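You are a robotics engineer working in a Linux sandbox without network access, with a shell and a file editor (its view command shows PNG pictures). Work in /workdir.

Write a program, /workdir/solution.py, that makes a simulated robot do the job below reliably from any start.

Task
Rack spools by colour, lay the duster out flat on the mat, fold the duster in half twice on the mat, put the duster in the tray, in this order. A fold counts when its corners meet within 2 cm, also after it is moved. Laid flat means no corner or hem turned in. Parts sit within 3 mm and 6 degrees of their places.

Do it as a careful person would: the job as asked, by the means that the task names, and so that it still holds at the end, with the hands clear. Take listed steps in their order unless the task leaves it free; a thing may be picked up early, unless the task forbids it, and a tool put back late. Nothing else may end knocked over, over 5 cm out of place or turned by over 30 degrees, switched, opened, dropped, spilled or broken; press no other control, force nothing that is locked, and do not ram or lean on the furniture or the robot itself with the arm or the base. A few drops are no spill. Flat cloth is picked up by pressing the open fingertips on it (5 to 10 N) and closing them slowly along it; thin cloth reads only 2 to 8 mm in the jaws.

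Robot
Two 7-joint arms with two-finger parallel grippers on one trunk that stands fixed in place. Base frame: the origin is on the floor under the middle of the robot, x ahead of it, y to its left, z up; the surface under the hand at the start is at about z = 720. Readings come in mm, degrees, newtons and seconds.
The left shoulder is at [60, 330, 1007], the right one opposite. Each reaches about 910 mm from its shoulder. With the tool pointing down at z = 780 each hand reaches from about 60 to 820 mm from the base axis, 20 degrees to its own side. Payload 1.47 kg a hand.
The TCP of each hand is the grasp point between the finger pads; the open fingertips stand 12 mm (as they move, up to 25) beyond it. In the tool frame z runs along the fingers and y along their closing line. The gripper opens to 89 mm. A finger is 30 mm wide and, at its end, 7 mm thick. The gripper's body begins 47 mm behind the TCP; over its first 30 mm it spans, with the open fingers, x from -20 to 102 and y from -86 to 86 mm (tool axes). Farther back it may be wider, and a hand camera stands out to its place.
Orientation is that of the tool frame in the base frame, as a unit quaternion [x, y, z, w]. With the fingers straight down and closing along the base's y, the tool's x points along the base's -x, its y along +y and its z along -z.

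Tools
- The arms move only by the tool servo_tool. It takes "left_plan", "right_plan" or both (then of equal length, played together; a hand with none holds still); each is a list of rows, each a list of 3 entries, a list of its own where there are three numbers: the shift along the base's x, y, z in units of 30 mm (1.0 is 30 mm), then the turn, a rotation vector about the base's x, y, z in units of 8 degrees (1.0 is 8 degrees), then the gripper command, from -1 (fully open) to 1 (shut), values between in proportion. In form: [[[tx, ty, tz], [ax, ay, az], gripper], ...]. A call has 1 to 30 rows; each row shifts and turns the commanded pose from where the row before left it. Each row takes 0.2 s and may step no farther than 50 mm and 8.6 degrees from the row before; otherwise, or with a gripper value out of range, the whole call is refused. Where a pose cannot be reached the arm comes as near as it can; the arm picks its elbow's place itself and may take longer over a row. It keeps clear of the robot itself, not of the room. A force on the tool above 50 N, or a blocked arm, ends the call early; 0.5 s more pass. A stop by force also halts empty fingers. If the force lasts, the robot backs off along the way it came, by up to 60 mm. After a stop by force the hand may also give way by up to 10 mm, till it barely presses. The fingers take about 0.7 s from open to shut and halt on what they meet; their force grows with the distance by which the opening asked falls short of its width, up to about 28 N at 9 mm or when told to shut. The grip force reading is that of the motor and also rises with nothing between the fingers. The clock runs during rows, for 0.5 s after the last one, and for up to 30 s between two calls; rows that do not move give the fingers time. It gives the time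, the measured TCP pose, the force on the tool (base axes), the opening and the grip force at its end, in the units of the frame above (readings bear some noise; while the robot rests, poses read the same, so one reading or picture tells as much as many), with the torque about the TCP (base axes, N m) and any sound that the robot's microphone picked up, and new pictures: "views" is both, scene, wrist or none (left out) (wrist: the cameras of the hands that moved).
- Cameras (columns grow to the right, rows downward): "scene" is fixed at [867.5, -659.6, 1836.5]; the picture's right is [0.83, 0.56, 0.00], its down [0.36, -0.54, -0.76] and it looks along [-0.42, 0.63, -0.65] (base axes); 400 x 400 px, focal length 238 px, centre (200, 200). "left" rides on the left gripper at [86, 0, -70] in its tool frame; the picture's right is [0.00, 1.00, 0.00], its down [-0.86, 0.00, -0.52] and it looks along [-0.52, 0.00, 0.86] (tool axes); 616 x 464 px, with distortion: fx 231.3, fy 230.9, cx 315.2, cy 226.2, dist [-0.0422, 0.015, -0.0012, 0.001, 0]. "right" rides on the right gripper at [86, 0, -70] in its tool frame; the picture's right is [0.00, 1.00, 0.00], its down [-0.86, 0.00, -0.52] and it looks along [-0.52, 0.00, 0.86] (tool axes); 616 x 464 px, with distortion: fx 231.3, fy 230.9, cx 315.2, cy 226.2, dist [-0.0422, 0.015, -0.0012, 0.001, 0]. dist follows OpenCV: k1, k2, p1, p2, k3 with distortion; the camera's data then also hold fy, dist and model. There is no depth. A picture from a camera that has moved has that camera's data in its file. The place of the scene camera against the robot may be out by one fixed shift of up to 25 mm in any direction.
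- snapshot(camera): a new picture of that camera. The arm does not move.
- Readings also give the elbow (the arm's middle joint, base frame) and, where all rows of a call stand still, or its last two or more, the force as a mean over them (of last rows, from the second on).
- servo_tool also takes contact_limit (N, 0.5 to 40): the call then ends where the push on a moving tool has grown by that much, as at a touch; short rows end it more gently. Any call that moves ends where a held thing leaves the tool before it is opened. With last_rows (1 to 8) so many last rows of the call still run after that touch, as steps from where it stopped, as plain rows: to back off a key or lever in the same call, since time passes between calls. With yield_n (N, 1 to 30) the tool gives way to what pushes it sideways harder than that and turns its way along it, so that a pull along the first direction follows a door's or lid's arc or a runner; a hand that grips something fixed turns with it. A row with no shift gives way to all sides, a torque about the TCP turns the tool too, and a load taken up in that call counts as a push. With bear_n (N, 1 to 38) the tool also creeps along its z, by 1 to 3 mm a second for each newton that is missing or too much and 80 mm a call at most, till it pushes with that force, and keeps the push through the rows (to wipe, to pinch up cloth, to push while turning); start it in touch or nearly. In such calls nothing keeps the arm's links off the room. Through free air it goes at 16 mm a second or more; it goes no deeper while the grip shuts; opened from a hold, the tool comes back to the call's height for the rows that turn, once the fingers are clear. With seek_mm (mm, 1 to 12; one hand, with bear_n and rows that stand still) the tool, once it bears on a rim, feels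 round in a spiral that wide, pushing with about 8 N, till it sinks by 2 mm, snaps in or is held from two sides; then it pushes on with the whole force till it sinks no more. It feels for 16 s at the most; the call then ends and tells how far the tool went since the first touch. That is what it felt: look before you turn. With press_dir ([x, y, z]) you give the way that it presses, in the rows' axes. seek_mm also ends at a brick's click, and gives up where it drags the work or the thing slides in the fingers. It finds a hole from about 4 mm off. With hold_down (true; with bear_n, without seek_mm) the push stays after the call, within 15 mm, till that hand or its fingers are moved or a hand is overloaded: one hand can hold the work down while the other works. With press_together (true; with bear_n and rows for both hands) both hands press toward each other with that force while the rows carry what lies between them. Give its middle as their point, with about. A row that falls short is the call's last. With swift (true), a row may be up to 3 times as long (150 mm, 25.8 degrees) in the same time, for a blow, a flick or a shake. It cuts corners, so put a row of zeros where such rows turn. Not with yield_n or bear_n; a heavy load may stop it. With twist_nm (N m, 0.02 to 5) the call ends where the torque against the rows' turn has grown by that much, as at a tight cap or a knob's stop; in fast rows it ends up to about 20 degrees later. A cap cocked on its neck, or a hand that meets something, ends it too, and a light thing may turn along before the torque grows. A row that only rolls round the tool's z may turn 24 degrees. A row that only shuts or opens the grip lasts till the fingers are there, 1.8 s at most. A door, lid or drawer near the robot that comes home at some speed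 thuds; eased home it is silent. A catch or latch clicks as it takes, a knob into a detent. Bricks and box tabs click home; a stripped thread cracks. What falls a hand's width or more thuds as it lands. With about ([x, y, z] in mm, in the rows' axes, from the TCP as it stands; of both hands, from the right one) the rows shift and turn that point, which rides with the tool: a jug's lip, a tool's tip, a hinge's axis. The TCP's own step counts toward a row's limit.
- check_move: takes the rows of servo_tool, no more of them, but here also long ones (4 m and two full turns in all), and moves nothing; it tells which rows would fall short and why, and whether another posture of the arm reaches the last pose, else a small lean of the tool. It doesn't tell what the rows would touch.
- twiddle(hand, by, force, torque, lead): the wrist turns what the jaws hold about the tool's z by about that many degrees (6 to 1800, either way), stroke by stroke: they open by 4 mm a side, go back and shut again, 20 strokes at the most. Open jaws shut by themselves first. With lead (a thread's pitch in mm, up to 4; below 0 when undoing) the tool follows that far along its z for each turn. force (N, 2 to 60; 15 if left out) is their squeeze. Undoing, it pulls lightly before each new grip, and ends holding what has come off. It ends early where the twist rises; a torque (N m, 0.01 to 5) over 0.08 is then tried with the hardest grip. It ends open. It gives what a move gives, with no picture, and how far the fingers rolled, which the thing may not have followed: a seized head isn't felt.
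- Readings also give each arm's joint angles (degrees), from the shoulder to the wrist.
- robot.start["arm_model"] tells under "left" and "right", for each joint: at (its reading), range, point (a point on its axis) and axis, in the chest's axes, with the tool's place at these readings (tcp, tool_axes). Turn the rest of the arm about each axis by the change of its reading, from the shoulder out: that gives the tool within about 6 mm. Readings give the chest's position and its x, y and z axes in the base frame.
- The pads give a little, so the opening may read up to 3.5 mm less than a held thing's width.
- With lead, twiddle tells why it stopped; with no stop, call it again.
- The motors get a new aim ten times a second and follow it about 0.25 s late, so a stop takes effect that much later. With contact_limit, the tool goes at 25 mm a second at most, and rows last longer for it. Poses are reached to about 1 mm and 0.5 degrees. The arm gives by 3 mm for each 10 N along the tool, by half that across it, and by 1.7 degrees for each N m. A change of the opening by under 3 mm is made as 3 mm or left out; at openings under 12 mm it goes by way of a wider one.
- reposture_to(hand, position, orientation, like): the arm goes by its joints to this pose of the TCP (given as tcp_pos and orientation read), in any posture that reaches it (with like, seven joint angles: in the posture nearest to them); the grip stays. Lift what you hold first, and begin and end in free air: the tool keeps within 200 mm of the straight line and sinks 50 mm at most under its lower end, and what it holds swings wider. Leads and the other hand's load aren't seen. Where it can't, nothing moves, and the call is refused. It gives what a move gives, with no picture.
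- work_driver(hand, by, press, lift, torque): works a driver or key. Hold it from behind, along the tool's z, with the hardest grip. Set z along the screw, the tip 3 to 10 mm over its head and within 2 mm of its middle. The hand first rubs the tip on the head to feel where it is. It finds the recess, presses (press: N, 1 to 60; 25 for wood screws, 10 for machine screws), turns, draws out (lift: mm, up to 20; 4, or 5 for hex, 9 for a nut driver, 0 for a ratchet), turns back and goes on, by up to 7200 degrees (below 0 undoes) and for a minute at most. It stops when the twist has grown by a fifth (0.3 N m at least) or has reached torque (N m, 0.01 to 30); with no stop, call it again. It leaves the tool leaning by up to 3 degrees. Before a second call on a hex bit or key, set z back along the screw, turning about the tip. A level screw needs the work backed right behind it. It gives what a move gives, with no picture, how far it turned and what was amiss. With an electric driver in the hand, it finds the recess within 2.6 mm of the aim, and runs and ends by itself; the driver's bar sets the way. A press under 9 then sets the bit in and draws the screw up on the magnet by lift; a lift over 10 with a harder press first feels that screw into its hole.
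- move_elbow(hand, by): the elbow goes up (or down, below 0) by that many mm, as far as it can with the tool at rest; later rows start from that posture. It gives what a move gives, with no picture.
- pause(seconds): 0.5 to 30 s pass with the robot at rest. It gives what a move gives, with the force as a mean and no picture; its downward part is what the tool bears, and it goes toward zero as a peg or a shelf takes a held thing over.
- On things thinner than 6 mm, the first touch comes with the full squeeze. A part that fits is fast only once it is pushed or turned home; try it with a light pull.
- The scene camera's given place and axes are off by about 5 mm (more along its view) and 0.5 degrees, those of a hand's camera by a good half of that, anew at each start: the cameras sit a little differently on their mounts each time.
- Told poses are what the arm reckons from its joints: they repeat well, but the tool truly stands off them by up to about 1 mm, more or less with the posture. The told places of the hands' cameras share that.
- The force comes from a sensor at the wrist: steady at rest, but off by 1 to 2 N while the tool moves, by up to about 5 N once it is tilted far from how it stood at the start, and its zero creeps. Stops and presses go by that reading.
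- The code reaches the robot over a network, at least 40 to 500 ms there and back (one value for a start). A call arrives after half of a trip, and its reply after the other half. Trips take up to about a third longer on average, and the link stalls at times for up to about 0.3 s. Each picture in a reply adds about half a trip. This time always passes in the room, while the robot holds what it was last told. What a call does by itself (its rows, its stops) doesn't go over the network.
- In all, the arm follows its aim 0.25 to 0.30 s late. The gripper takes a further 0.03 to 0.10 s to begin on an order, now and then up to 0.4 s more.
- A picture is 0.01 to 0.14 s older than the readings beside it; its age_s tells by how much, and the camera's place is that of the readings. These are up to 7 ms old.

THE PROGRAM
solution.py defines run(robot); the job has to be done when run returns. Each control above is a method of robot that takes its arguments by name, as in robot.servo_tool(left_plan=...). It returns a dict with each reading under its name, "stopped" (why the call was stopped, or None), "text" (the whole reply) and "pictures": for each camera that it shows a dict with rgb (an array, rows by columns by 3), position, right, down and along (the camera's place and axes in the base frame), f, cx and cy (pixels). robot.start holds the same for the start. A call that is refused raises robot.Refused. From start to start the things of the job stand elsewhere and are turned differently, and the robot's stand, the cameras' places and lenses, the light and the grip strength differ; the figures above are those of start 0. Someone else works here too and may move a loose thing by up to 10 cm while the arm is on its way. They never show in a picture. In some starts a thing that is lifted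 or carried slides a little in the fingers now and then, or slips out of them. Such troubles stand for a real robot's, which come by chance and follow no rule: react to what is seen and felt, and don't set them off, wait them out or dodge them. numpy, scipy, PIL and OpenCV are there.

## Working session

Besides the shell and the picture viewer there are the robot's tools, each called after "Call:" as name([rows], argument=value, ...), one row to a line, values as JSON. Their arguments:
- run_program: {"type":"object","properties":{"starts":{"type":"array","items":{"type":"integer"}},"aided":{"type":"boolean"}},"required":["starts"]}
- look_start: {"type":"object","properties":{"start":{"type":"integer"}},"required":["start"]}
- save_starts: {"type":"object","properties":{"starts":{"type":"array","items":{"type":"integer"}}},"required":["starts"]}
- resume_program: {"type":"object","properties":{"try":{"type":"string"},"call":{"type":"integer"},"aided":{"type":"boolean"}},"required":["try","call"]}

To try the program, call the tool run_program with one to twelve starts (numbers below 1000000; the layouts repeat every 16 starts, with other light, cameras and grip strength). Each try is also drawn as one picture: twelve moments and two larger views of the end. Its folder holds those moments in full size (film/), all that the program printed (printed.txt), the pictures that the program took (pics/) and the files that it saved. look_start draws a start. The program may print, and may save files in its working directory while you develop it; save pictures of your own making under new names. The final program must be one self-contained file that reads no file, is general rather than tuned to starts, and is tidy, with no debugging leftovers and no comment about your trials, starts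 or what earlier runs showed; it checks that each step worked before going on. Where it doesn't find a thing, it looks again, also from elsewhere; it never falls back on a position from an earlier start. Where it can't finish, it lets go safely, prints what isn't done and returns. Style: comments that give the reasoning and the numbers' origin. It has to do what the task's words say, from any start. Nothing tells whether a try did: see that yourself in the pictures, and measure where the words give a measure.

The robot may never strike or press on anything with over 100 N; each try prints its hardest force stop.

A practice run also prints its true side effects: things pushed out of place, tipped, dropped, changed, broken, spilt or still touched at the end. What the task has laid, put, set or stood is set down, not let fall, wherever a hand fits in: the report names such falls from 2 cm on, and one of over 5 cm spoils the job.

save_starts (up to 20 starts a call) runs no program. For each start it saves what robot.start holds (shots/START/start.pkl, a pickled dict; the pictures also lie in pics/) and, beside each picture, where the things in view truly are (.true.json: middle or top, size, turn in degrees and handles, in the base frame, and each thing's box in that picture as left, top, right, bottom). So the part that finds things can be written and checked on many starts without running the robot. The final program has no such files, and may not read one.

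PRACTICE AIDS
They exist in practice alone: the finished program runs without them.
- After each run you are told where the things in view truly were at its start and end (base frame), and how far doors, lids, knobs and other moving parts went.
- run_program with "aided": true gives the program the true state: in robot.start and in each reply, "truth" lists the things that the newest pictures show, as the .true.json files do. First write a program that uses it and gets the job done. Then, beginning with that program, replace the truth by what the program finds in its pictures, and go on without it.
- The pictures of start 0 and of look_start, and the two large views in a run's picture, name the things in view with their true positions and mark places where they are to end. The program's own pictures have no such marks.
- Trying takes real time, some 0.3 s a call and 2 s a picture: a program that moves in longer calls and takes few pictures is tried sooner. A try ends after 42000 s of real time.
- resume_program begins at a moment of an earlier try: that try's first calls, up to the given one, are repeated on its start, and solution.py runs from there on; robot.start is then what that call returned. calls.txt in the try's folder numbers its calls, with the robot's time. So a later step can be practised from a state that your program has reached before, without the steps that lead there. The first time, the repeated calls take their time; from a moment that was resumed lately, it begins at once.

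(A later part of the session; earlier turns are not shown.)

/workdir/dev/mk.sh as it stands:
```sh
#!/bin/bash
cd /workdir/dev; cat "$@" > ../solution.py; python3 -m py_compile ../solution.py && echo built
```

View /workdir/dev/v/a.png

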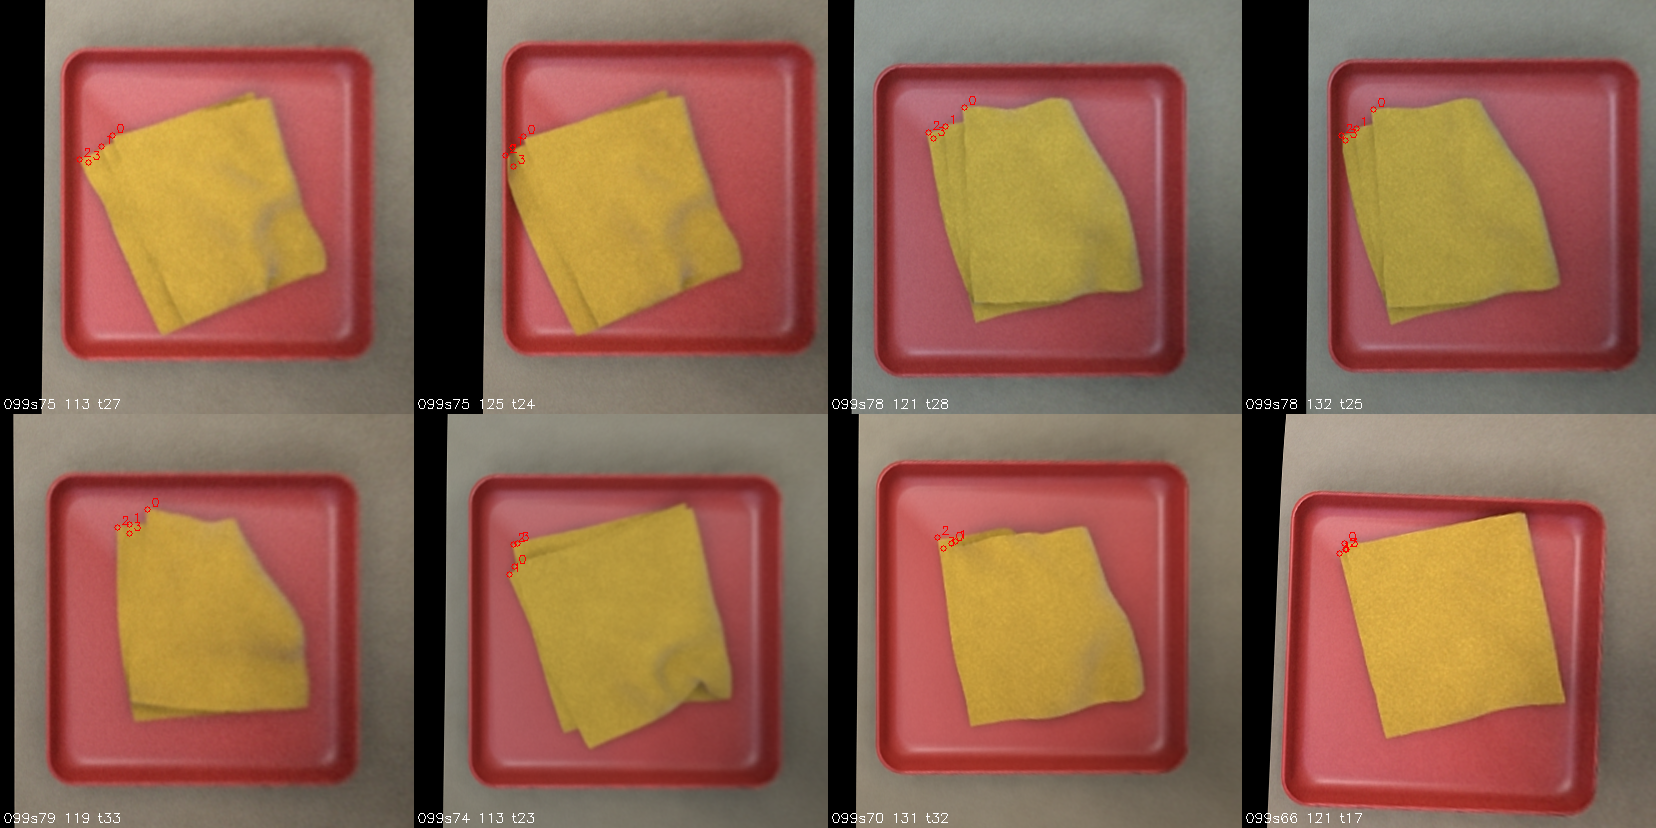

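```bash
cd /workdir && wc -l src/* && cat mk.sh && cat src/a_core.py
```

```text
   73 src/_res.py
  229 src/a_core.py
  200 src/b_see.py
  127 src/c_bench.py
  566 src/c_cloth.py
  399 src/d_spool.py
   14 src/r1.py
   24 src/r2.py
   27 src/r3.py
   30 src/r4.py
   24 src/r5.py
   28 src/r6.py
   13 src/r7.py
   22 src/r9.py
   82 src/z_dev.py
 1858 total
#!/bin/bash
cd /workdir/src; cat a_core.py b_see.py $(ls c_*.py d_*.py e_*.py 2>/dev/null) z_dev.py "$@" > ../solution.py; python3 -m py_compile ../solution.py && echo built
from collections import namedtuple
from contextlib import suppress
from itertools import combinations

import numpy as np
import cv2
from scipy.optimize import least_squares, linear_sum_assignment
from scipy.spatial.transform import Rotation as Rot

L, R = HANDS = ("left", "right")
SIDE = {L: 1.0, R: -1.0}
OTHER = {L: R, R: L}
SHOULDER = {L: np.array([60.0, 330.0, 1007.0]), R: np.array([60.0, -330.0, 1007.0])}
DOWN = Rot.from_quat([0, 1, 0, 0])
OPEN = 89.0
TABLE_Z = 720.0
MAT_Z = 723.0
SQUARE = np.array([[-1.0, -1.0], [1.0, -1.0], [1.0, 1.0], [-1.0, 1.0]])


class Trouble(Exception):
    """A step did not work out; the caller lets go, looks again and decides anew."""


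def V(*a):
    return np.array(a, float)


def norm(v):
    return float(np.linalg.norm(v))


def unit(v):
    return np.asarray(v, float) / (norm(v) + 1e-12)


def perp(v):
    return V(-v[1], v[0])


def heading(v):
    return float(np.degrees(np.arctan2(v[1], v[0])))


def direction(deg):
    return V(np.cos(np.radians(deg)), np.sin(np.radians(deg)))


def wrap(deg):
    return (deg + 180) % 360 - 180


def attitude(yaw, lean=(0, 0)):
    """Tool orientation. yaw: the heading the hand camera looks to. lean: the way (xy) and degrees the fingertips swing out."""
    return Rot.from_rotvec([lean[1], -lean[0], 0], degrees=True) * Rot.from_euler("z", yaw, degrees=True) * DOWN


def azimuth(h, p):
    return heading(np.asarray(p[:2]) - SHOULDER[h][:2])


def wind(h, yaw, p):
    """The yaw's value within the one turn that the last joint allows; its stop lies where the camera faces the shoulder."""
    return azimuth(h, p) + (yaw - azimuth(h, p)) % 360 - (0 if h == L else 360)


def yaw_room(h, yaw, p):
    """Degrees left between this (wound) yaw and the last joint's nearer stop."""
    rel = (yaw - azimuth(h, p)) * SIDE[h]
    return min(rel, 360 - rel) - 5


def stretch_of(h, p, lean):
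    """Shoulder to wrist, mm. The wrist lies 247 mm up the tool and 76 mm toward the shoulder; 648 is the arm's full stretch."""
    z = attitude(0, lean).apply([0, 0, 1])
    w = np.asarray(p, float) - 247 * z - SHOULDER[h]
    return norm(w - 76 * unit(w - (w @ z) * z))


def lean_for(h, p, along=None, base=(0, 0), limit=628):
    """The least outward lean (only along the given line, if any) that brings p within reach."""
    out = unit(np.asarray(p[:2], float) - SHOULDER[h][:2])
    if along is not None:
        out = along * np.sign(along @ out)
    for a in range(0, 81, 2):
        lean = base + out * a
        if stretch_of(h, p, lean) <= limit:
            break
    return lean


def tip_length(w):
    """How far the fingertips stand beyond the TCP; the linkage swings them forward as they shut."""
    return float(np.interp(w, [0, 36, 50, 70, 84, 89], [26, 25, 23.5, 19.7, 15, 12]))


def tips_at(xy, z, yaw, lean, w):
    """The aim that puts the middle of the fingertips over xy and their lowest edge at z."""
    ax = attitude(yaw, lean).as_matrix()
    tip = ax[:, 2] * tip_length(w)
    low = abs(ax[2, 0]) * 15 + abs(ax[2, 1]) * (w / 2 + 7)
    return dict(p=V(xy[0] - tip[0], xy[1] - tip[1], z + low - tip[2]), yaw=yaw, lean=V(*lean), w=w)


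def apart(a, b):
    """The room between two hands (place, yaw, lean), each taken as two balls: its body and its camera."""
    a, b = (pose[:3] + attitude(pose[3], pose[4:6]).apply([[0, 0, -60], [75, 0, -60]]) for pose in (a, b))
    return (np.linalg.norm(a[:, None] - b, axis=2) - np.add.outer((60, 30), (60, 30))).min()


class Arms:
    """Moves the hands through lists of aims, and keeps the newest readings and pictures."""

    def __init__(self, robot):
        self.robot = robot
        self.last = robot.pause(seconds=0.5)
        self.pictures = dict(robot.start["pictures"])
        self.mount = {h: np.zeros(6) for h in HANDS}
        self.asked = {h: 0.0 if self.gap(h) < 12 else self.gap(h) for h in HANDS}
        self.rack = None

    def view(self, h):
        return View(self.pictures[h], self.mount[h])

    def pos(self, h):
        return V(*self.last[h + "_tcp_pos"])

    def rot(self, h):
        return Rot.from_quat(self.last[h + "_orientation"])

    def gap(self, h):
        return self.last[h + "_grip_width"]

    def force(self, h):
        return V(*self.last[h + "_ft_force"])

    def tips(self, h):
        return self.pos(h) + self.rot(h).apply([0, 0, tip_length(self.gap(h))])

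    def yaw_lean(self, h):
        z = self.rot(h).apply([0, 0, 1])
        lean = unit(z[:2]) * np.degrees(np.arccos(np.clip(-z[2], -1, 1)))
        yaw = heading((attitude(0, lean) * DOWN.inv()).inv().apply(self.rot(h).apply([-1, 0, 0])))
        by_joint = azimuth(h, self.pos(h)) + (180 + self.last[h + "_joint angles"][6]) * SIDE[h]
        return by_joint + wrap(yaw - by_joint), lean

    def call(self, name, **kw):
        reply = getattr(self.robot, name)(**kw)
        self.pictures.update(reply.get("pictures") or {})
        if name not in ("snapshot", "check_move"):
            self.last = reply
        return reply

    def room(self, p, yaw, lean, w):
        """How far a hand's body stays above the height of the tray's rim, and all of the hand from the filled rack."""
        if self.rack is None:
            return 99.0
        rail = [[x, y * (55 + 0.35 * w), -47] for x in (-20, 20) for y in (-1, 1)]
        camera = [[x, y, z] for x in (60, 102) for y in (-20, 20) for z in (-47, -90)]
        tips = [[x, y * (w / 2 + 7), tip_length(w)] for x in (-15, 15) for y in (-1, 1)]
        pts = p + attitude(yaw, lean).apply(rail + camera + tips)
        a, b = self.rack
        foot = a + np.outer(np.clip((pts - a) @ unit(b - a), 0, norm(b - a)), unit(b - a))
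        aside = np.linalg.norm((pts - foot)[:, :2], axis=1)
        return min(pts[:-4, 2].min() - TRAY_RIM_Z, np.maximum(aside - 30, pts[:, 2] - a[2]).min())

    def rows(self, legs, step, turn):
        """A leg maps hands to aims: p (place), z (height), d (shift), yaw, lean, w (opening); "rows" and "step" slow it."""
        path = {h: [np.r_[self.pos(h), self.yaw_lean(h)[0], self.yaw_lean(h)[1], self.asked[h]]] for h in HANDS}
        for leg in legs:
            goal, n = {}, leg.get("rows", 1)
            for h in HANDS:
                g, aim = path[h][-1].copy(), leg.get(h, {})
                g[:3] = aim.get("p", g[:3]) + aim.get("d", 0)
                g[2], g[3], g[4:6], g[6] = aim.get("z", g[2]), aim.get("yaw", g[3]), aim.get("lean", g[4:6]), aim.get("w", g[6])
                e = g - path[h][-1]
                n = max(n, int(np.ceil(norm(e[:3]) / leg.get("step", step))), int(np.ceil((abs(e[3]) + norm(e[4:6])) / turn)))
                goal[h] = g
            for h in HANDS:
                path[h] += list(np.linspace(path[h][-1], goal[h], n + 1)[1:])
        rows = {h: [] for h in HANDS if any(h in leg for leg in legs)}
        for h in rows:
            rooms = [min(self.room(a[:3], a[3], a[4:6], a[6]), apart(a, b)) for a, b in zip(path[h], path[OTHER[h]])]
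            if min(rooms) < 8: log("   ~ room", _state["n"] + 2, h, round(rooms[0]), round(min(rooms)), path[h][np.argmin(rooms)].round().tolist())  # dev
            if min(rooms) < min(rooms[0], 1) - 1:
                raise Trouble("a hand has no room for its move")
            for a, b in zip(path[h], path[h][1:]):
                spin = (attitude(b[3], b[4:6]) * attitude(a[3], a[4:6]).inv()).as_rotvec(degrees=True)
                rows[h].append([((b - a)[:3] / 30).tolist(), (spin / 8).tolist(), float(np.clip(1 - 2 * b[6] / OPEN, -1, 1))])
        return rows

    def move(self, *legs, step=40.0, turn=8.0, views="none", may_stop=False, **options):
        """Plays the legs. A stop or a pose out of reach raises Trouble, unless a stop is what the move is for."""
        rows = self.rows(legs, step, turn)
        total = len(next(iter(rows.values())))
        for i in range(0, total, 30):
            plan = {h + "_plan": rows[h][i:i + 30] for h in rows}
            reply = self.call("servo_tool", views=views if i + 30 >= total else "none", **plan, **options)
            short = "out of reach" in reply["text"]
            for h in rows:
                self.asked[h] = (1 - plan[h + "_plan"][-1][2]) * OPEN / 2
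                if (short or reply["stopped"]) and abs(self.asked[h] - self.gap(h)) > 8 and self.asked[h] > 0:
                    self.asked[h] = self.gap(h) if self.gap(h) > 12 else 0.0
            if short or (reply["stopped"] and not may_stop):
                raise Trouble(reply["stopped"] or "out of reach")
            if reply["stopped"]:
                break
        return reply

    def travel(self, *legs, **options):
        """A quick move through free air; the still row at its end stops it from cutting the corner."""
        return self.move(*legs, {h: {} for h in HANDS if any(h in leg for leg in legs)}, step=100, turn=22, swift=True, **options)

    def tidy(self, h):
        """In high, free air: puts right an elbow that has drifted aside or a wrist that has turned over; either would soon meet a joint's stop."""
        joints, p = self.last[h + "_joint angles"], self.pos(h)
        if abs(joints[2]) > 60 or abs(joints[4]) > 75:
            like = [-SIDE[h] * azimuth(h, p), 10, 0, 100, 0, 75, wrap((self.yaw_lean(h)[0] - azimuth(h, p)) * SIDE[h] - 180)]
            with suppress(self.robot.Refused):
                self.call("reposture_to", hand=h, position=p.tolist(), orientation=self.rot(h).as_quat().tolist(), like=like)
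            log("   tidy", h, joints, self.last[h + "_joint angles"])  # dev

    def withdraw(self):
        """Opens both hands and lifts them clear, as far as they get."""
        for h in HANDS:
            with suppress(Trouble):
                self.move({h: dict(w=max(self.gap(h), 40))}, {h: dict(z=max(self.pos(h)[2], 930), lean=lean_for(h, V(*self.pos(h)[:2], 930)))})
            if self.pos(h)[2] > 880:
                self.tidy(h)
```

```bash
cd /workdir && cat src/c_cloth.py | head -480
```

```text
# The duster's hems, long and short, as the cameras see them when it lies flat.
HEMS = np.array([291.0, 273.0])

Stroke = namedtuple("Stroke", "start end yaw slant skim", defaults=(V(0, 0), V(0, 0)))


class Duster:
    def __init__(self, arms, mat):
        self.arms, self.mat = arms, V(*mat[:2])
        self.tray, self.hems = None, HEMS
        self.folded, self.bias = False, True

    def held(self, h):
        return self.arms.asked[h] == 0 and 1.75 < self.arms.gap(h) < 14

    def rise(self, *hands):
        arms = self.arms
        low = [h for h in hands if arms.pos(h)[2] < 825]
        if low:
            arms.move({h: dict(z=835, lean=lean_for(h, V(*arms.pos(h)[:2], 835), base=arms.yaw_lean(h)[1], limit=638)) for h in low})

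    def survey(self, tag=""):
        self.rise(L, R)
        views = []
        for x, z, yaw in ((-55, 1070, 25), (60, 1020, 155)):
            views += look_from(self.arms, {h: (*(self.mat + V(x, 26 + 155 * SIDE[h])), z, yaw * SIDE[h]) for h in HANDS})
        o = Outline(views, self.mat)
        say_cloth("LOOK " + tag, o)  # dev
        return o

    def pinch_aim(self, h, xy, z, yaw, w):
        """Both fingertips must bear, so the hand leans only square to their closing line: to reach, or to lift its camera off the rack."""
        lean = lean_for(h, V(*xy, 750), along=direction(yaw), limit=634)
        leans = [lean - direction(yaw) * more for more in (0, 10, 20)]
        return tips_at(xy, z, yaw, next((a for a in leans if self.arms.room(**tips_at(xy, MAT_Z, yaw, a, w)) > 8), lean), w)

    def can_pinch(self, h, xy, yaw, w):
        """Within reach, with room for the hand and no finger on the tray's rim."""
        aim = self.pinch_aim(h, xy, MAT_Z, yaw, w)
        fingers = from_tray(self.tray, [xy + direction(yaw) * a + direction(yaw + 90) * b for a in (-15, 15) for b in (-w / 2 - 8, 0, w / 2 + 8)])
        return (yaw_room(h, yaw, xy) > 5 and -40 < aim["lean"] @ direction(yaw) < 19 and (fingers.max() < 102 or fingers.min() > 118)
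                and self.arms.room(**aim) > 3 and all(stretch_of(h, aim["p"] + V(0, 0, up), aim["lean"]) < 644 for up in (0, 60)))

    def pinch_yaw(self, h, xy, best, w, slack=24):
        """The yaw nearest to the best one at which the hand can pinch here; None if there is none."""
        yaws = (wind(h, best + off, xy) for off in sorted(range(-slack, slack + 1, 12), key=abs))
        return next((yaw for yaw in yaws if self.can_pinch(h, xy, yaw, w)), None)

    def nip(self, spots, w):
        """spots: hand -> (xy, yaw). Presses the open fingertips on the cloth and shuts them slowly. Gives the hands that caught none."""
        arms = self.arms
        def aims(height):
            return {h: self.pinch_aim(h, xy, MAT_Z + height, yaw, w) for h, (xy, yaw) in spots.items()}
        still = {h: {} for h in spots}
        if any(arms.pos(h)[2] > 800 for h in spots):
            arms.travel(aims(85))
        else:
            arms.move({h: dict(d=V(0, 0, 15)) for h in spots}, {h: dict(w=w) for h in spots}, may_stop=True)
        arms.move(aims(26))
        arms.move(aims(2), step=5, contact_limit=12, may_stop=True)
        for _ in range(3):
            arms.move(still | {"rows": 3}, bear_n=7)
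            arms.move(still, {h: dict(w=min(arms.asked[h], 18)) for h in spots} | {"rows": 3}, {h: dict(w=0) for h in spots}, bear_n=7, may_stop=True)
            if all(arms.gap(h) < 14 for h in spots):
                break
        say(f"pinch w{w}", spots)  # dev
        return [h for h in spots if not self.held(h)]

    def pinch(self, h, xy, best_yaw, w, onward, slack=24):
        """After a miss, tries again a little farther on and wider. Gives the yaw."""
        for k in range(3):
            spot, wide = xy + onward * k, min(w + 5 * k, 84)
            yaw = self.pinch_yaw(h, spot, best_yaw, wide, slack)
            if yaw is None:
                raise Trouble("the hand can't get at the duster")
            if not self.nip({h: (spot, yaw)}, wide):
                return yaw
        raise Trouble("the fingers found no cloth")

    def carry(self, *legs, **options):
        hands = [h for h in HANDS if any(h in leg for leg in legs) and self.arms.asked[h] == 0]
        self.arms.move(*legs, **options)
        if any(self.arms.gap(h) < 0.8 for h in hands):
            raise Trouble("the duster slipped")

    def hold_at(self, h, xy, height, yaw, w=0):
        """The aim for the fingertips at this height over the mat, leaning only as far as the reach needs."""
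        return tips_at(xy, MAT_Z + height, yaw, lean_for(h, V(*xy, MAT_Z + height + 26)), w)

    def let_go(self, *hands):
        self.arms.move({h: dict(w=40) for h in hands}, {h: {} for h in hands},
                       {h: dict(d=V(0, 0, 40 * (self.arms.pos(h)[2] < 900))) for h in hands} | {"step": 15}, may_stop=True)
        self.rise(*hands)

    @staticmethod
    def arc(length):
        """(run, height) points that lay a hanging length down so that its end trails and nothing piles up."""
        return [(length * (np.sin(a) + 0.06 * a), 5 + length * np.cos(a) * (1 - 0.25 * np.sin(2 * a))) for a in np.radians(np.arange(0, 91, 15))]

    def tauten(self, most, back, force=2.5):
        """Draws the hands apart, to the given span at most, until the cloth pulls; then gives some slack again. Gives the taut span."""
        arms = self.arms
        apart = (arms.tips(L) - arms.tips(R)) * [1, 1, 0]
        u, more = unit(apart), max(most - norm(apart), 20)
        self.carry({h: dict(d=u * SIDE[h] * more / 2) for h in HANDS} | {"step": 2.5}, contact_limit=force, may_stop=True)
        say("taut", HANDS)  # dev
        self.carry({h: dict(d=-u * SIDE[h] * back / 2) for h in HANDS})
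        return norm((arms.tips(L) - arms.tips(R))[:2]) + back

    def glance(self, h, tag=""):
        """The outline as one hand sees it while the other keeps hold."""
        self.rise(h)
        p = V(*(self.mat + V(-70, 70 * SIDE[h])), 1030)
        self.arms.travel({h: dict(p=p, yaw=0, lean=lean_for(h, p), w=OPEN)}, {h: {}, "rows": 2}, views="wrist")
        self.arms.tidy(h)
        o = Outline([self.arms.view(h)], self.mat)
        say_cloth(tag, o)  # dev
        return o

    def drag(self, strokes):
        """strokes: hand -> Stroke. Shut fingertips press lightly and take the top layer along; they slip once it is taut."""
        arms = self.arms

        def aim(h, height):
            s = strokes[h]
            farthest = max((s.start - s.slant * 25, s.end + s.skim), key=lambda q: norm(q - SHOULDER[h][:2]))
            lean = lean_for(h, V(*farthest, 750), limit=630)
            edge = direction(s.yaw) * np.clip(2 * lean @ direction(s.yaw), -13, 13)
            return tips_at(s.start + edge - s.slant * min(height, 25), MAT_Z + height, s.yaw, lean, 0)
        still = {h: {} for h in strokes}
        arms.travel({h: aim(h, 90) for h in strokes})
        arms.move({h: aim(h, 25) for h in strokes})
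        arms.move({h: aim(h, 2) for h in strokes}, step=5, contact_limit=12, may_stop=True)
        arms.move(still | {"rows": 3}, bear_n=3)
        arms.move({h: dict(d=V(*(s.end - s.start), 0)) for h, s in strokes.items()}, step=5, bear_n=3, contact_limit=15, may_stop=True)
        say("drag", strokes)  # dev
        if any(norm(s.skim) for s in strokes.values()):
            arms.move({h: dict(d=V(0, 0, 4)) for h in strokes}, still, {h: dict(d=V(*s.skim, 0)) for h, s in strokes.items()}, still,
                      {h: dict(d=V(0, 0, -3)) for h in strokes}, step=5, may_stop=True)
            arms.move(still | {"rows": 4}, bear_n=7)
        arms.move({h: dict(d=V(0, 0, 90)) for h in strokes})

    def park(self, h):
        self.rise(h)
        p = V(self.mat[0] - 120, SIDE[h] * max(SIDE[h] * self.mat[1] + 400, 250), 1000)
        self.arms.travel({h: dict(p=p, yaw=90 * SIDE[h], lean=(0, 0), w=OPEN)})
        self.arms.tidy(h)

    def search(self):
        """Finds the duster anywhere on the bench, and gives its outline from straight above."""
        self.park(R)
        self.rise(L)
        try:
            self.tray = find_tray(self.arms, self.mat)
        except Trouble:
            if self.tray is None:
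                raise
        for place in ((-60, 180), (-60, -50), (-60, 400), (80, 120)):
            try:
                o = Outline([look_down(self.arms, self.mat + place, 1100)], self.mat, TABLE_Z + 2)
                for back, z in ((0, 930), (40, 1030), (80, 1110))[int(o.area > 30000):]:
                    o = Outline([look_down(self.arms, o.centre - V(0, back), z)], self.mat, TABLE_Z + 2)
                    if o.whole:
                        break
                say_cloth("found", o)  # dev
                return o
            except Trouble:
                pass
        raise Trouble("the duster is not in sight")

    def corner_yaw(self, tip, inward):
        """The left hand's yaw for a pinch that closes across this corner; None if it can't get there."""
        return self.pinch_yaw(L, tip + inward * 21, heading(inward), 50)

    def take_tip(self, h, tip, inward):
        self.pinch(h, tip + inward * 21, heading(inward), 40, inward * 6)

    def take_hold(self, o):
        """The left hand takes a corner or, where none lies free, the top layer. True if it is a corner."""
        def cost(c):
            wrong = o.area > 0.6 * HEMS.prod() and ((c - o.centre).prod() > 0) != self.bias
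            return 100 * wrong + 500 * (self.corner_yaw(c, o.wedge(c, 26)[0]) is None)
        tip, inward = o.best_corner(cost)
        say(f"corner {tip.round()} out {heading(-inward):.0f}")  # dev
        if not self.folded and self.corner_yaw(tip, inward) is not None:
            self.take_tip(L, *self.draw_out(tip, inward))
            return True
        tip = o.corners()[0]
        inward = unit(o.centre - tip)
        self.pinch(L, tip + inward * 50 if self.folded else o.centre, heading(inward), 56, inward * 8, 180)
        self.folded = False
        return False

    def draw_out(self, tip, inward):
        """Slides a corner clear of the heap, so that the pinch takes no other layer with it. Gives the corner anew."""
        end = tip - inward * 45
        if from_tray(self.tray, end) < 135 or not all(end - self.mat > (-215, -160)) or end[0] > self.mat[0] + 200:
            return tip, inward
        self.drag({L: Stroke(tip + inward * 14, end, self.corner_yaw(tip, inward))})
        o = Outline([look_down(self.arms, tip, 930)], self.mat, TABLE_Z + 2)
        tip = o.sharpen(max(o.rim, key=lambda c: -c @ inward - 0.3 * norm(c - end)))
        return tip, o.wedge(tip, 26)[0]

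    def shake(self, hands, *ways):
        """Shakes out the folds that lock each other in the hanging cloth: quick jerks, then swings at its own pace of 0.8 s."""
        jerks, swings = (70, -140, 140, -140, 140, -140, 70), (70, -70, -70, 70) * 3
        steps = [way * s for way in ways for s in jerks] + [ways[0] * s for s in swings]
        self.carry(*[{h: dict(d=V(*d, 0)) for h in hands} for d in steps], step=149, swift=True)
        self.carry({h: {} for h in hands} | {"rows": 8})

    def trail(self):
        """Hangs the duster from the left hand and trails it over the mat; gives the far tip, which then is a corner, and the way in."""
        arms, mat = self.arms, self.mat
        hang = V(470, mat[1] + 20)
        lean = lean_for(L, V(*hang + (70, -70), MAT_Z + 456))
        self.carry({L: dict(d=V(0, 0, 48)), "step": 20}, {L: self.hold_at(L, arms.tips(L)[:2] * 0.6 + hang * 0.4, 300, arms.yaw_lean(L)[0])},
                   {L: tips_at(hang, MAT_Z + 430, 270, lean, 0)})
        self.shake([L], V(1, 0), V(0, 1))
        start = mat + V(-70, -100)
        self.carry({L: self.hold_at(L, start, 400, 270)}, *[{L: self.hold_at(L, start + V(0, run), height, 270)} for run, height in self.arc(350)], step=30)
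        o = self.glance(R, "trail")
        held = arms.tips(L)[:2]
        tip = max(o.polygon, key=lambda c: norm(c - held) - 0.3 * max(o.wedge(c, 25)[1], 100))
        say(f"tip {tip.round()} angle {o.wedge(tip)[1]:.0f} length {norm(tip - held):.0f}")  # dev
        return tip, o.wedge(tip)[0]

    def double(self, o):
        """Takes two opposite corners, draws them apart and lays the duster down as a triangle; the left hand keeps hold."""
        arms, mat = self.arms, self.mat
        tries, swapped, least = 2 * self.take_hold(o), False, 378

        def both(x, height):
            return {h: self.hold_at(h, mat + V(x, 35 + SIDE[h] * (span - 25) / 2), height, 270 if h == L else -90) for h in HANDS}
        for _ in range(8):
            self.park(R)
            tip, inward = self.trail()
            if not tries or norm(tip - arms.tips(L)[:2]) < (205 if swapped else 300):
                self.let_go(L)
                self.park(R)
                self.take_tip(L, tip, inward)
                tries, swapped = 2, True
                continue
            self.pinch(R, tip + inward * 22, heading(-inward), 56, inward * 8)
            span = norm((arms.tips(L) - arms.tips(R))[:2]) + 10
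            self.carry({h: dict(d=V(0, -SIDE[h] * 7, 40)) for h in HANDS} | {"step": 20}, both(min(520 - mat[0], 0), 250), step=30)
            for force in (2.5, 5):
                span = self.tauten(400, 25, force)
                say(f"span {span:.0f}")  # dev
                self.shake(HANDS, V(1, 0))
                if span > least:
                    self.bias = span > 383
                    self.carry(both(120, 260), *[both(80 - run, height) for run, height in self.arc(195)], step=30)
                    return self.let_go(R)
            self.let_go(R)
            tries, swapped, least = tries - 1, False, least - 8
        raise Trouble("the duster stays bunched")

    def take_across(self, tip, inward):
        """The right hand pinches a corner with its fingers closing along the diagonal."""
        self.pinch(R, tip + inward * 43, heading(perp(inward)), 48, inward * 4)

    def take_apex(self):
        """Two corners lie at the triangle's apex: swings the upper one aside about the held corner and pinches it."""
        first = self.glance(R, "triangle")
        apex = first.rim[np.argmax(first.rim[:, 0])]
        hem = apex - self.arms.tips(L)[:2]
        back, hem = np.clip(norm(hem) - 180, 55, 90), unit(hem)
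        spot = apex - hem * back - perp(hem) * 45
        clear = 0
        for k in range(3):
            start = spot + perp(hem) * clear
            self.drag({R: Stroke(start, start + perp(hem) * (60 if k == 0 else 40), 0)})
            o = self.glance(R, "drawn")
            tip = o.sharpen(o.rim[np.argmax(o.rim @ (perp(hem) + 0.5 * hem))])
            clear = np.linalg.norm(first.rim - tip, axis=1).min()
            say(f"advance {clear:.0f} {o.wedge(tip, 26)[1]:.0f}")  # dev
            if clear > 30 - 10 * k:
                return self.take_across(tip, o.wedge(tip)[0])
        raise Trouble("the upper corner does not come free")

    def spread(self):
        """Lifts the duster by the two neighbouring corners that the hands hold, and lays it out away from the robot."""
        arms, mat = self.arms, self.mat
        grip, edge = arms.tips(L)[:2], (arms.tips(L) - arms.tips(R))[:2]
        span, turn = norm(edge) - 10, 87 - heading(edge)
        yaw = {h: arms.yaw_lean(h)[0] for h in HANDS}

        def both(xy, height, part, up):
            across = direction(87 - turn * (1 - part))
            at = {L: xy, R: xy - across * span}
            base = {L: -perp(across) * min(60 * up, np.degrees(np.arcsin(np.clip((xy[0] - 215) / 273, 0, 1)))), R: across * 45 * up}
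            yaws = {L: yaw[L] + turn * part, R: yaw[R] + turn * part + 45 * up}
            z = {L: MAT_Z + height, R: MAT_Z + height - 25 * up}
            return {h: tips_at(at[h], z[h], yaws[h], lean_for(h, V(*at[h], z[h] + 26), base=base[h]), 0) for h in HANDS}
        hang, start = V(510, mat[1] + 146), mat + V(-157, 146)
        self.carry(both(grip, 60, 0, 0.1) | {"step": 20}, both((grip + hang) / 2, 200, 0.5, 0.6), both(hang, 320, 1, 1), step=30)
        span = self.tauten(280, 10) - 10
        self.shake(HANDS, V(1, 0))
        arms.call("snapshot", camera="scene"); say_cloth("hanging"); say_joints()  # dev
        self.carry(both(start, 290, 1, 1), {h: {} for h in HANDS} | {"rows": 4})
        legs = []
        for run, height in ((0, 262), (22, 225), (80, 190), (150, 155), (215, 112), (265, 62), (295, 15)):
            up = height / 270
            legs.append(both(start + V(run, 0), height, 1, up) | {R: both(start + V(run * 0.92, 0), max(height, 50), 1, up)[R]})
        self.carry(*legs, step=30)
        out = direction(yaw[R] + turn + 90)
        xy = arms.tips(R)[:2] - out * 31
        lean = lean_for(R, V(*xy, 750), base=out * 10)
        self.carry({L: dict(z=arms.pos(L)[2] - 12), R: tips_at(xy, MAT_Z + 5, yaw[R] + turn, lean, 0), "step": 9})
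        arms.move({R: dict(w=30, d=V(0, 0, 4)), "rows": 3}, {R: dict(d=V(*-out * 20, 60)), "step": 15}, may_stop=True)
        self.unpinch(L)

    def take_far_corners(self, o):
        right, left = o.tips()[1:3]
        self.take_tip(L, left, o.wedge(left)[0])
        self.take_across(right, o.wedge(right)[0])

    def unpinch(self, h):
        """Opens the fingers while they press down, so that they draw the pinched ridge flat again."""
        self.arms.move({h: {}, "rows": 3}, bear_n=5)
        self.arms.move({h: dict(w=36, d=V(0, 0, -2.2)), "rows": 4}, {h: dict(w=50, d=V(0, 0, -2.3)), "rows": 3}, may_stop=True)
        say("unpinch", HANDS)  # dev
        self.arms.move({h: dict(d=V(0, 0, 90))}, may_stop=True)

    def stroke(self, corner, tip, inward, shift, depth=10, under=False):
        """The stroke that takes a corner's tip by this shift, as an entry for drag."""
        h, start = R if corner < 2 else L, tip + inward * (depth + 4 * under)
        end = self.mat + np.clip(start + shift - inward * 10 * under - self.mat, (-170, -160), 168)
        return {h: Stroke(start, end, wind(h, heading(inward) + (90 if corner % 2 else -90), start), inward * under)}

    def bend_back(self, h, tip, inward):
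        """Clamps a standing tip, peels its corner up and bends the tip the other way."""
        arms = self.arms
        turn = wrap(-90 * SIDE[h] - heading(inward))

        def at(run, height, part, w=0):
            xy, yaw = tip + inward * run, 180 * SIDE[h] - turn * (1 - part)
            lean = lean_for(h, V(*xy, MAT_Z + height + 26), direction(yaw), direction(heading(inward) + turn * part) * 68 * part, 634)
            return {h: tips_at(xy + direction(yaw) * np.clip(lean @ direction(yaw), -7, 7), MAT_Z + height, yaw, lean, w)}
        arms.travel(at(0, 85, 0, 36))
        arms.move(at(0, 25, 0, 36))
        arms.move(at(0, 3.2, 0, 36), at(0, 3.2, 0) | {"rows": 4}, {h: {}, "rows": 3}, step=8)
        say("clamp", [h])  # dev
        if arms.gap(h) > 0.6:
            peel = [at(120 * (1 - np.cos(np.radians(a))), 3 + 105 * np.sin(np.radians(a)), a / 90) for a in range(15, 91, 15)]
            arms.move(*peel, {h: {}, "rows": 2}, *peel[-2::-1], at(-4, 14, 0), step=15, turn=6, may_stop=True)
        arms.move({h: dict(w=30)}, {h: {}}, {h: dict(d=V(0, 0, 90))}, may_stop=True)

    def smooth(self):
        """Works on the corners until the duster lies flat in the mat's middle. Gives its corners."""
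        done, faults, bent, under, rolled = [], [], [0] * 4, {1}, 1
        for k in range(18):
            o = self.survey(f"smooth {k}")
            if o.area < 0.55 * HEMS.prod():
                break
            (q, gaps, dent), tips = o.frame(), o.tips()
            lifts = V(*map(o.lift, tips))
            sides = np.linalg.norm(q - np.roll(q, -1, 0), axis=1)
            hems = HEMS if sides[0] + sides[2] > sides[1] + sides[3] else HEMS[::-1]
            home = self.mat + V(0, 160 - hems[1] / 2) + SQUARE * (hems / 2 + 2)
            off, skew = home.mean(0) - o.centre, norm(q[2] - q[0]) - norm(q[3] - q[1])
            placed = abs(q - self.mat).max() < 178 and q[:, 1].min() > self.mat[1] - 150
            fault = max(dent, gaps.max() - 2, (np.tile(hems, 2) - sides).max() / 2, lifts.max() - 6, abs(skew) / 2.4)
            say(f"sides {sides.round()} dent {dent:.0f} gaps {gaps.round()} lifts {lifts.round()} angles {[round(o.wedge(t, 16)[1]) for t in tips]} skew {skew:.0f} off {off.round()} fault {fault:.1f}")  # dev
            axes = unit(V(np.sum(SQUARE * hems * tips), np.sum((SQUARE * hems)[:, ::-1] * (-1, 1) * tips)))
            axes = np.array([axes, perp(axes)])
            nearly = rolled is None and o.area > 0.92 * HEMS.prod()
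            standing = [i for i in range(4) if nearly and lifts[i] > 6.5 and gaps[i] < 15 and bent[i] < 2]
            tucked = [i for i in range(4) if nearly and gaps[i] > 12 and o.wedge(tips[i], 16)[1] > 118 and i not in standing]
            if placed and fault < (5 if k < 8 else 8) and not standing:
                self.hems = hems
                return q
            faults.append(fault)
            if k > 8 and min(faults[-6:]) > 0.8 * min(faults[:-6]):
                break
            if tucked:
                rolled = i = tucked[k % len(tucked)]
                under.add(i)
                inward = -unit(SQUARE[i] @ axes)
                say(f"pair roll{i}")  # dev
                self.drag(self.stroke(i, q[i] + inward * gaps[i], inward, inward * np.clip(2 * gaps[i] + 5, 32, 70), 25))
            elif standing and fault < 15:
                i = max(standing, key=lambda i: lifts[i])
                bent[i] += 1
                say(f"pair bend{i}")  # dev
                self.bend_back(R if i < 2 else L, tips[i], -unit(SQUARE[i] @ axes))
            else:
                moves = (np.maximum(hems / 2 + 4 - SQUARE * ((tips - tips.mean(0)) @ axes.T), 0) * SQUARE) @ axes
                need = np.linalg.norm(moves, axis=1) + 500 * (np.arange(4) == rolled)
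                pair = max(((0, 2), (1, 3)), key=lambda p: need[list(p)].sum() * (0.5 if [p] == done[-1:] else 1))
                if (norm(off) > 45 or (not placed and fault < 8)) and rolled is None and set(done[-2:]) != {(0, 3), (1, 2)}:
                    pair, moves = next(p for p in ((0, 3), (1, 2))[::1 if off[0] < 0 else -1] if [p] != done[-1:]), home - tips
                done.append(pair)
                say("pair " + "".join(f"{i}" + "un" * (i in under) for i in pair))  # dev
                first, second = (self.stroke(i, tips[i], o.wedge(tips[i], 26)[0], moves[i], under=i in under) for i in pair)
                self.drag(first | second)
                rolled = None
        raise Trouble("the duster does not come flat")

    def sweep_off(self, h, way):
        """Lets go of a crease and slides off it, so that the fingers take no cloth up with them."""
        xy, yaw = self.arms.tips(h)[:2] + way * 35, self.arms.yaw_lean(h)[0]
        self.arms.move({h: dict(w=30)}, {h: {}}, *[{h: self.hold_at(h, xy, height, yaw, 30)} for height in (8, 88)], step=15, may_stop=True)

    def take_middles(self, q):
        """Pinches the middles of the side hems. A miss may have dragged the hem, so that hand looks again."""
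        missed, across = HANDS, perp(unit(q[1] - q[0] + q[2] - q[3]))
        for k in range(3):
            spots = {}
            for h in missed:
                if k:
                    self.let_go(h)
                near, far = (self.glance(h, "missed").corners() if k else q)[[3, 2] if h == L else [0, 1]]
                xy = (near + far) / 2 - across * SIDE[h] * 14
                spots[h] = xy, wind(h, heading(across * SIDE[h]), xy)
            missed = self.nip(spots, 56 + 3 * k)
            if not missed:
                return
        raise Trouble("the fingers do not catch a hem")

    def fold_once(self, q):
        arms = self.arms
        self.take_middles(q)
        self.folded = True
        half = self.hems[0] / 2 + 2.5
        span = norm((arms.tips(L) - arms.tips(R))[:2])

        def both(run, height):
            return {h: self.hold_at(h, self.mat + V(run - 170, 33 + SIDE[h] * span / 2), height, 90 * SIDE[h]) for h in HANDS}
        self.carry({h: dict(d=V(0, 0, 50)) for h in HANDS}, {h: self.hold_at(h, arms.tips(h)[:2], half + 5, arms.yaw_lean(h)[0]) for h in HANDS},
                   both(0, half + 5), {h: {} for h in HANDS} | {"rows": 5}, step=20)
        angles = np.radians(np.arange(15, 91, 15))
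        self.carry(*[both((half - 23) * np.sin(a) + 25 * a, 8 + (half - 23) * np.cos(a)) for a in angles], step=20)
        self.sweep_off(R, V(1, 0))
        o = self.glance(R, "fold 1")
        q = o.corners()
        depth = np.ptp(o.rim[abs(o.rim[:, 1] - q[0][1] - 45) < 25] @ perp(unit(q[3] - q[0])))
        say(f"width {norm(q[3] - q[0]):.0f} depth {depth:.0f} right {norm(q[1] - q[0]):.0f}")  # dev
        if abs(norm(q[3] - q[0]) - self.hems[1]) > 15 or abs(depth - half) > 9:
            raise Trouble("the first fold is askew")
        return q[0], q[3]

    def fold_again(self, right, left):
        arms = self.arms
        v = unit(left - right)
        u = -perp(v)
        grip, yaw = arms.tips(L)[:2], arms.yaw_lean(L)[0]
        radius = (grip - (left + right) / 2) @ v + 2.5
        turn = []
        for deg in range(15, 181, 15):
            c, s = direction(deg)
            xy = grip + v * radius * (c - 1) + u * (7 * deg / 180 - radius * s * np.cos(np.radians(25)))
            turn.append({L: self.hold_at(L, xy, 8 + radius * s * np.sin(np.radians(25)), yaw + deg)})
        self.park(R)
        self.carry(*turn, step=20, turn=6)
        self.sweep_off(L, u)

    def packet(self, xy):
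        """Looks at the twice folded duster about this spot."""
        self.rise(L)
        o = Outline([look_down(self.arms, xy, 950)], self.mat, MAT_Z + 4)
        if norm(o.centre - xy) > 45:
            o = Outline([look_down(self.arms, o.centre, 950)], self.mat, MAT_Z + 4)
        say_cloth(f"packet {o.area / (HEMS.prod() / 4):.2f}", o)  # dev
        if not 0.86 < o.area / (HEMS.prod() / 4) < 1.14:
            raise Trouble("the duster is not folded in four")
        short, size = o.layers()
        over = size - self.hems[::-1] / 2
        say(f"layers {short} over {over.round(1)}")  # dev
        return o, short, over

    def pat(self, xy, yaw):
        """Presses down the ridge that the pinch has left."""
        self.arms.travel({L: self.pinch_aim(L, xy, MAT_Z + 70, yaw, 0)})
        self.arms.move({L: self.pinch_aim(L, xy, MAT_Z + 10, yaw, 0)}, step=10)
        self.arms.move({L: {}, "rows": 8}, bear_n=8)
        self.arms.move({L: dict(d=V(0, 0, 90))})
```

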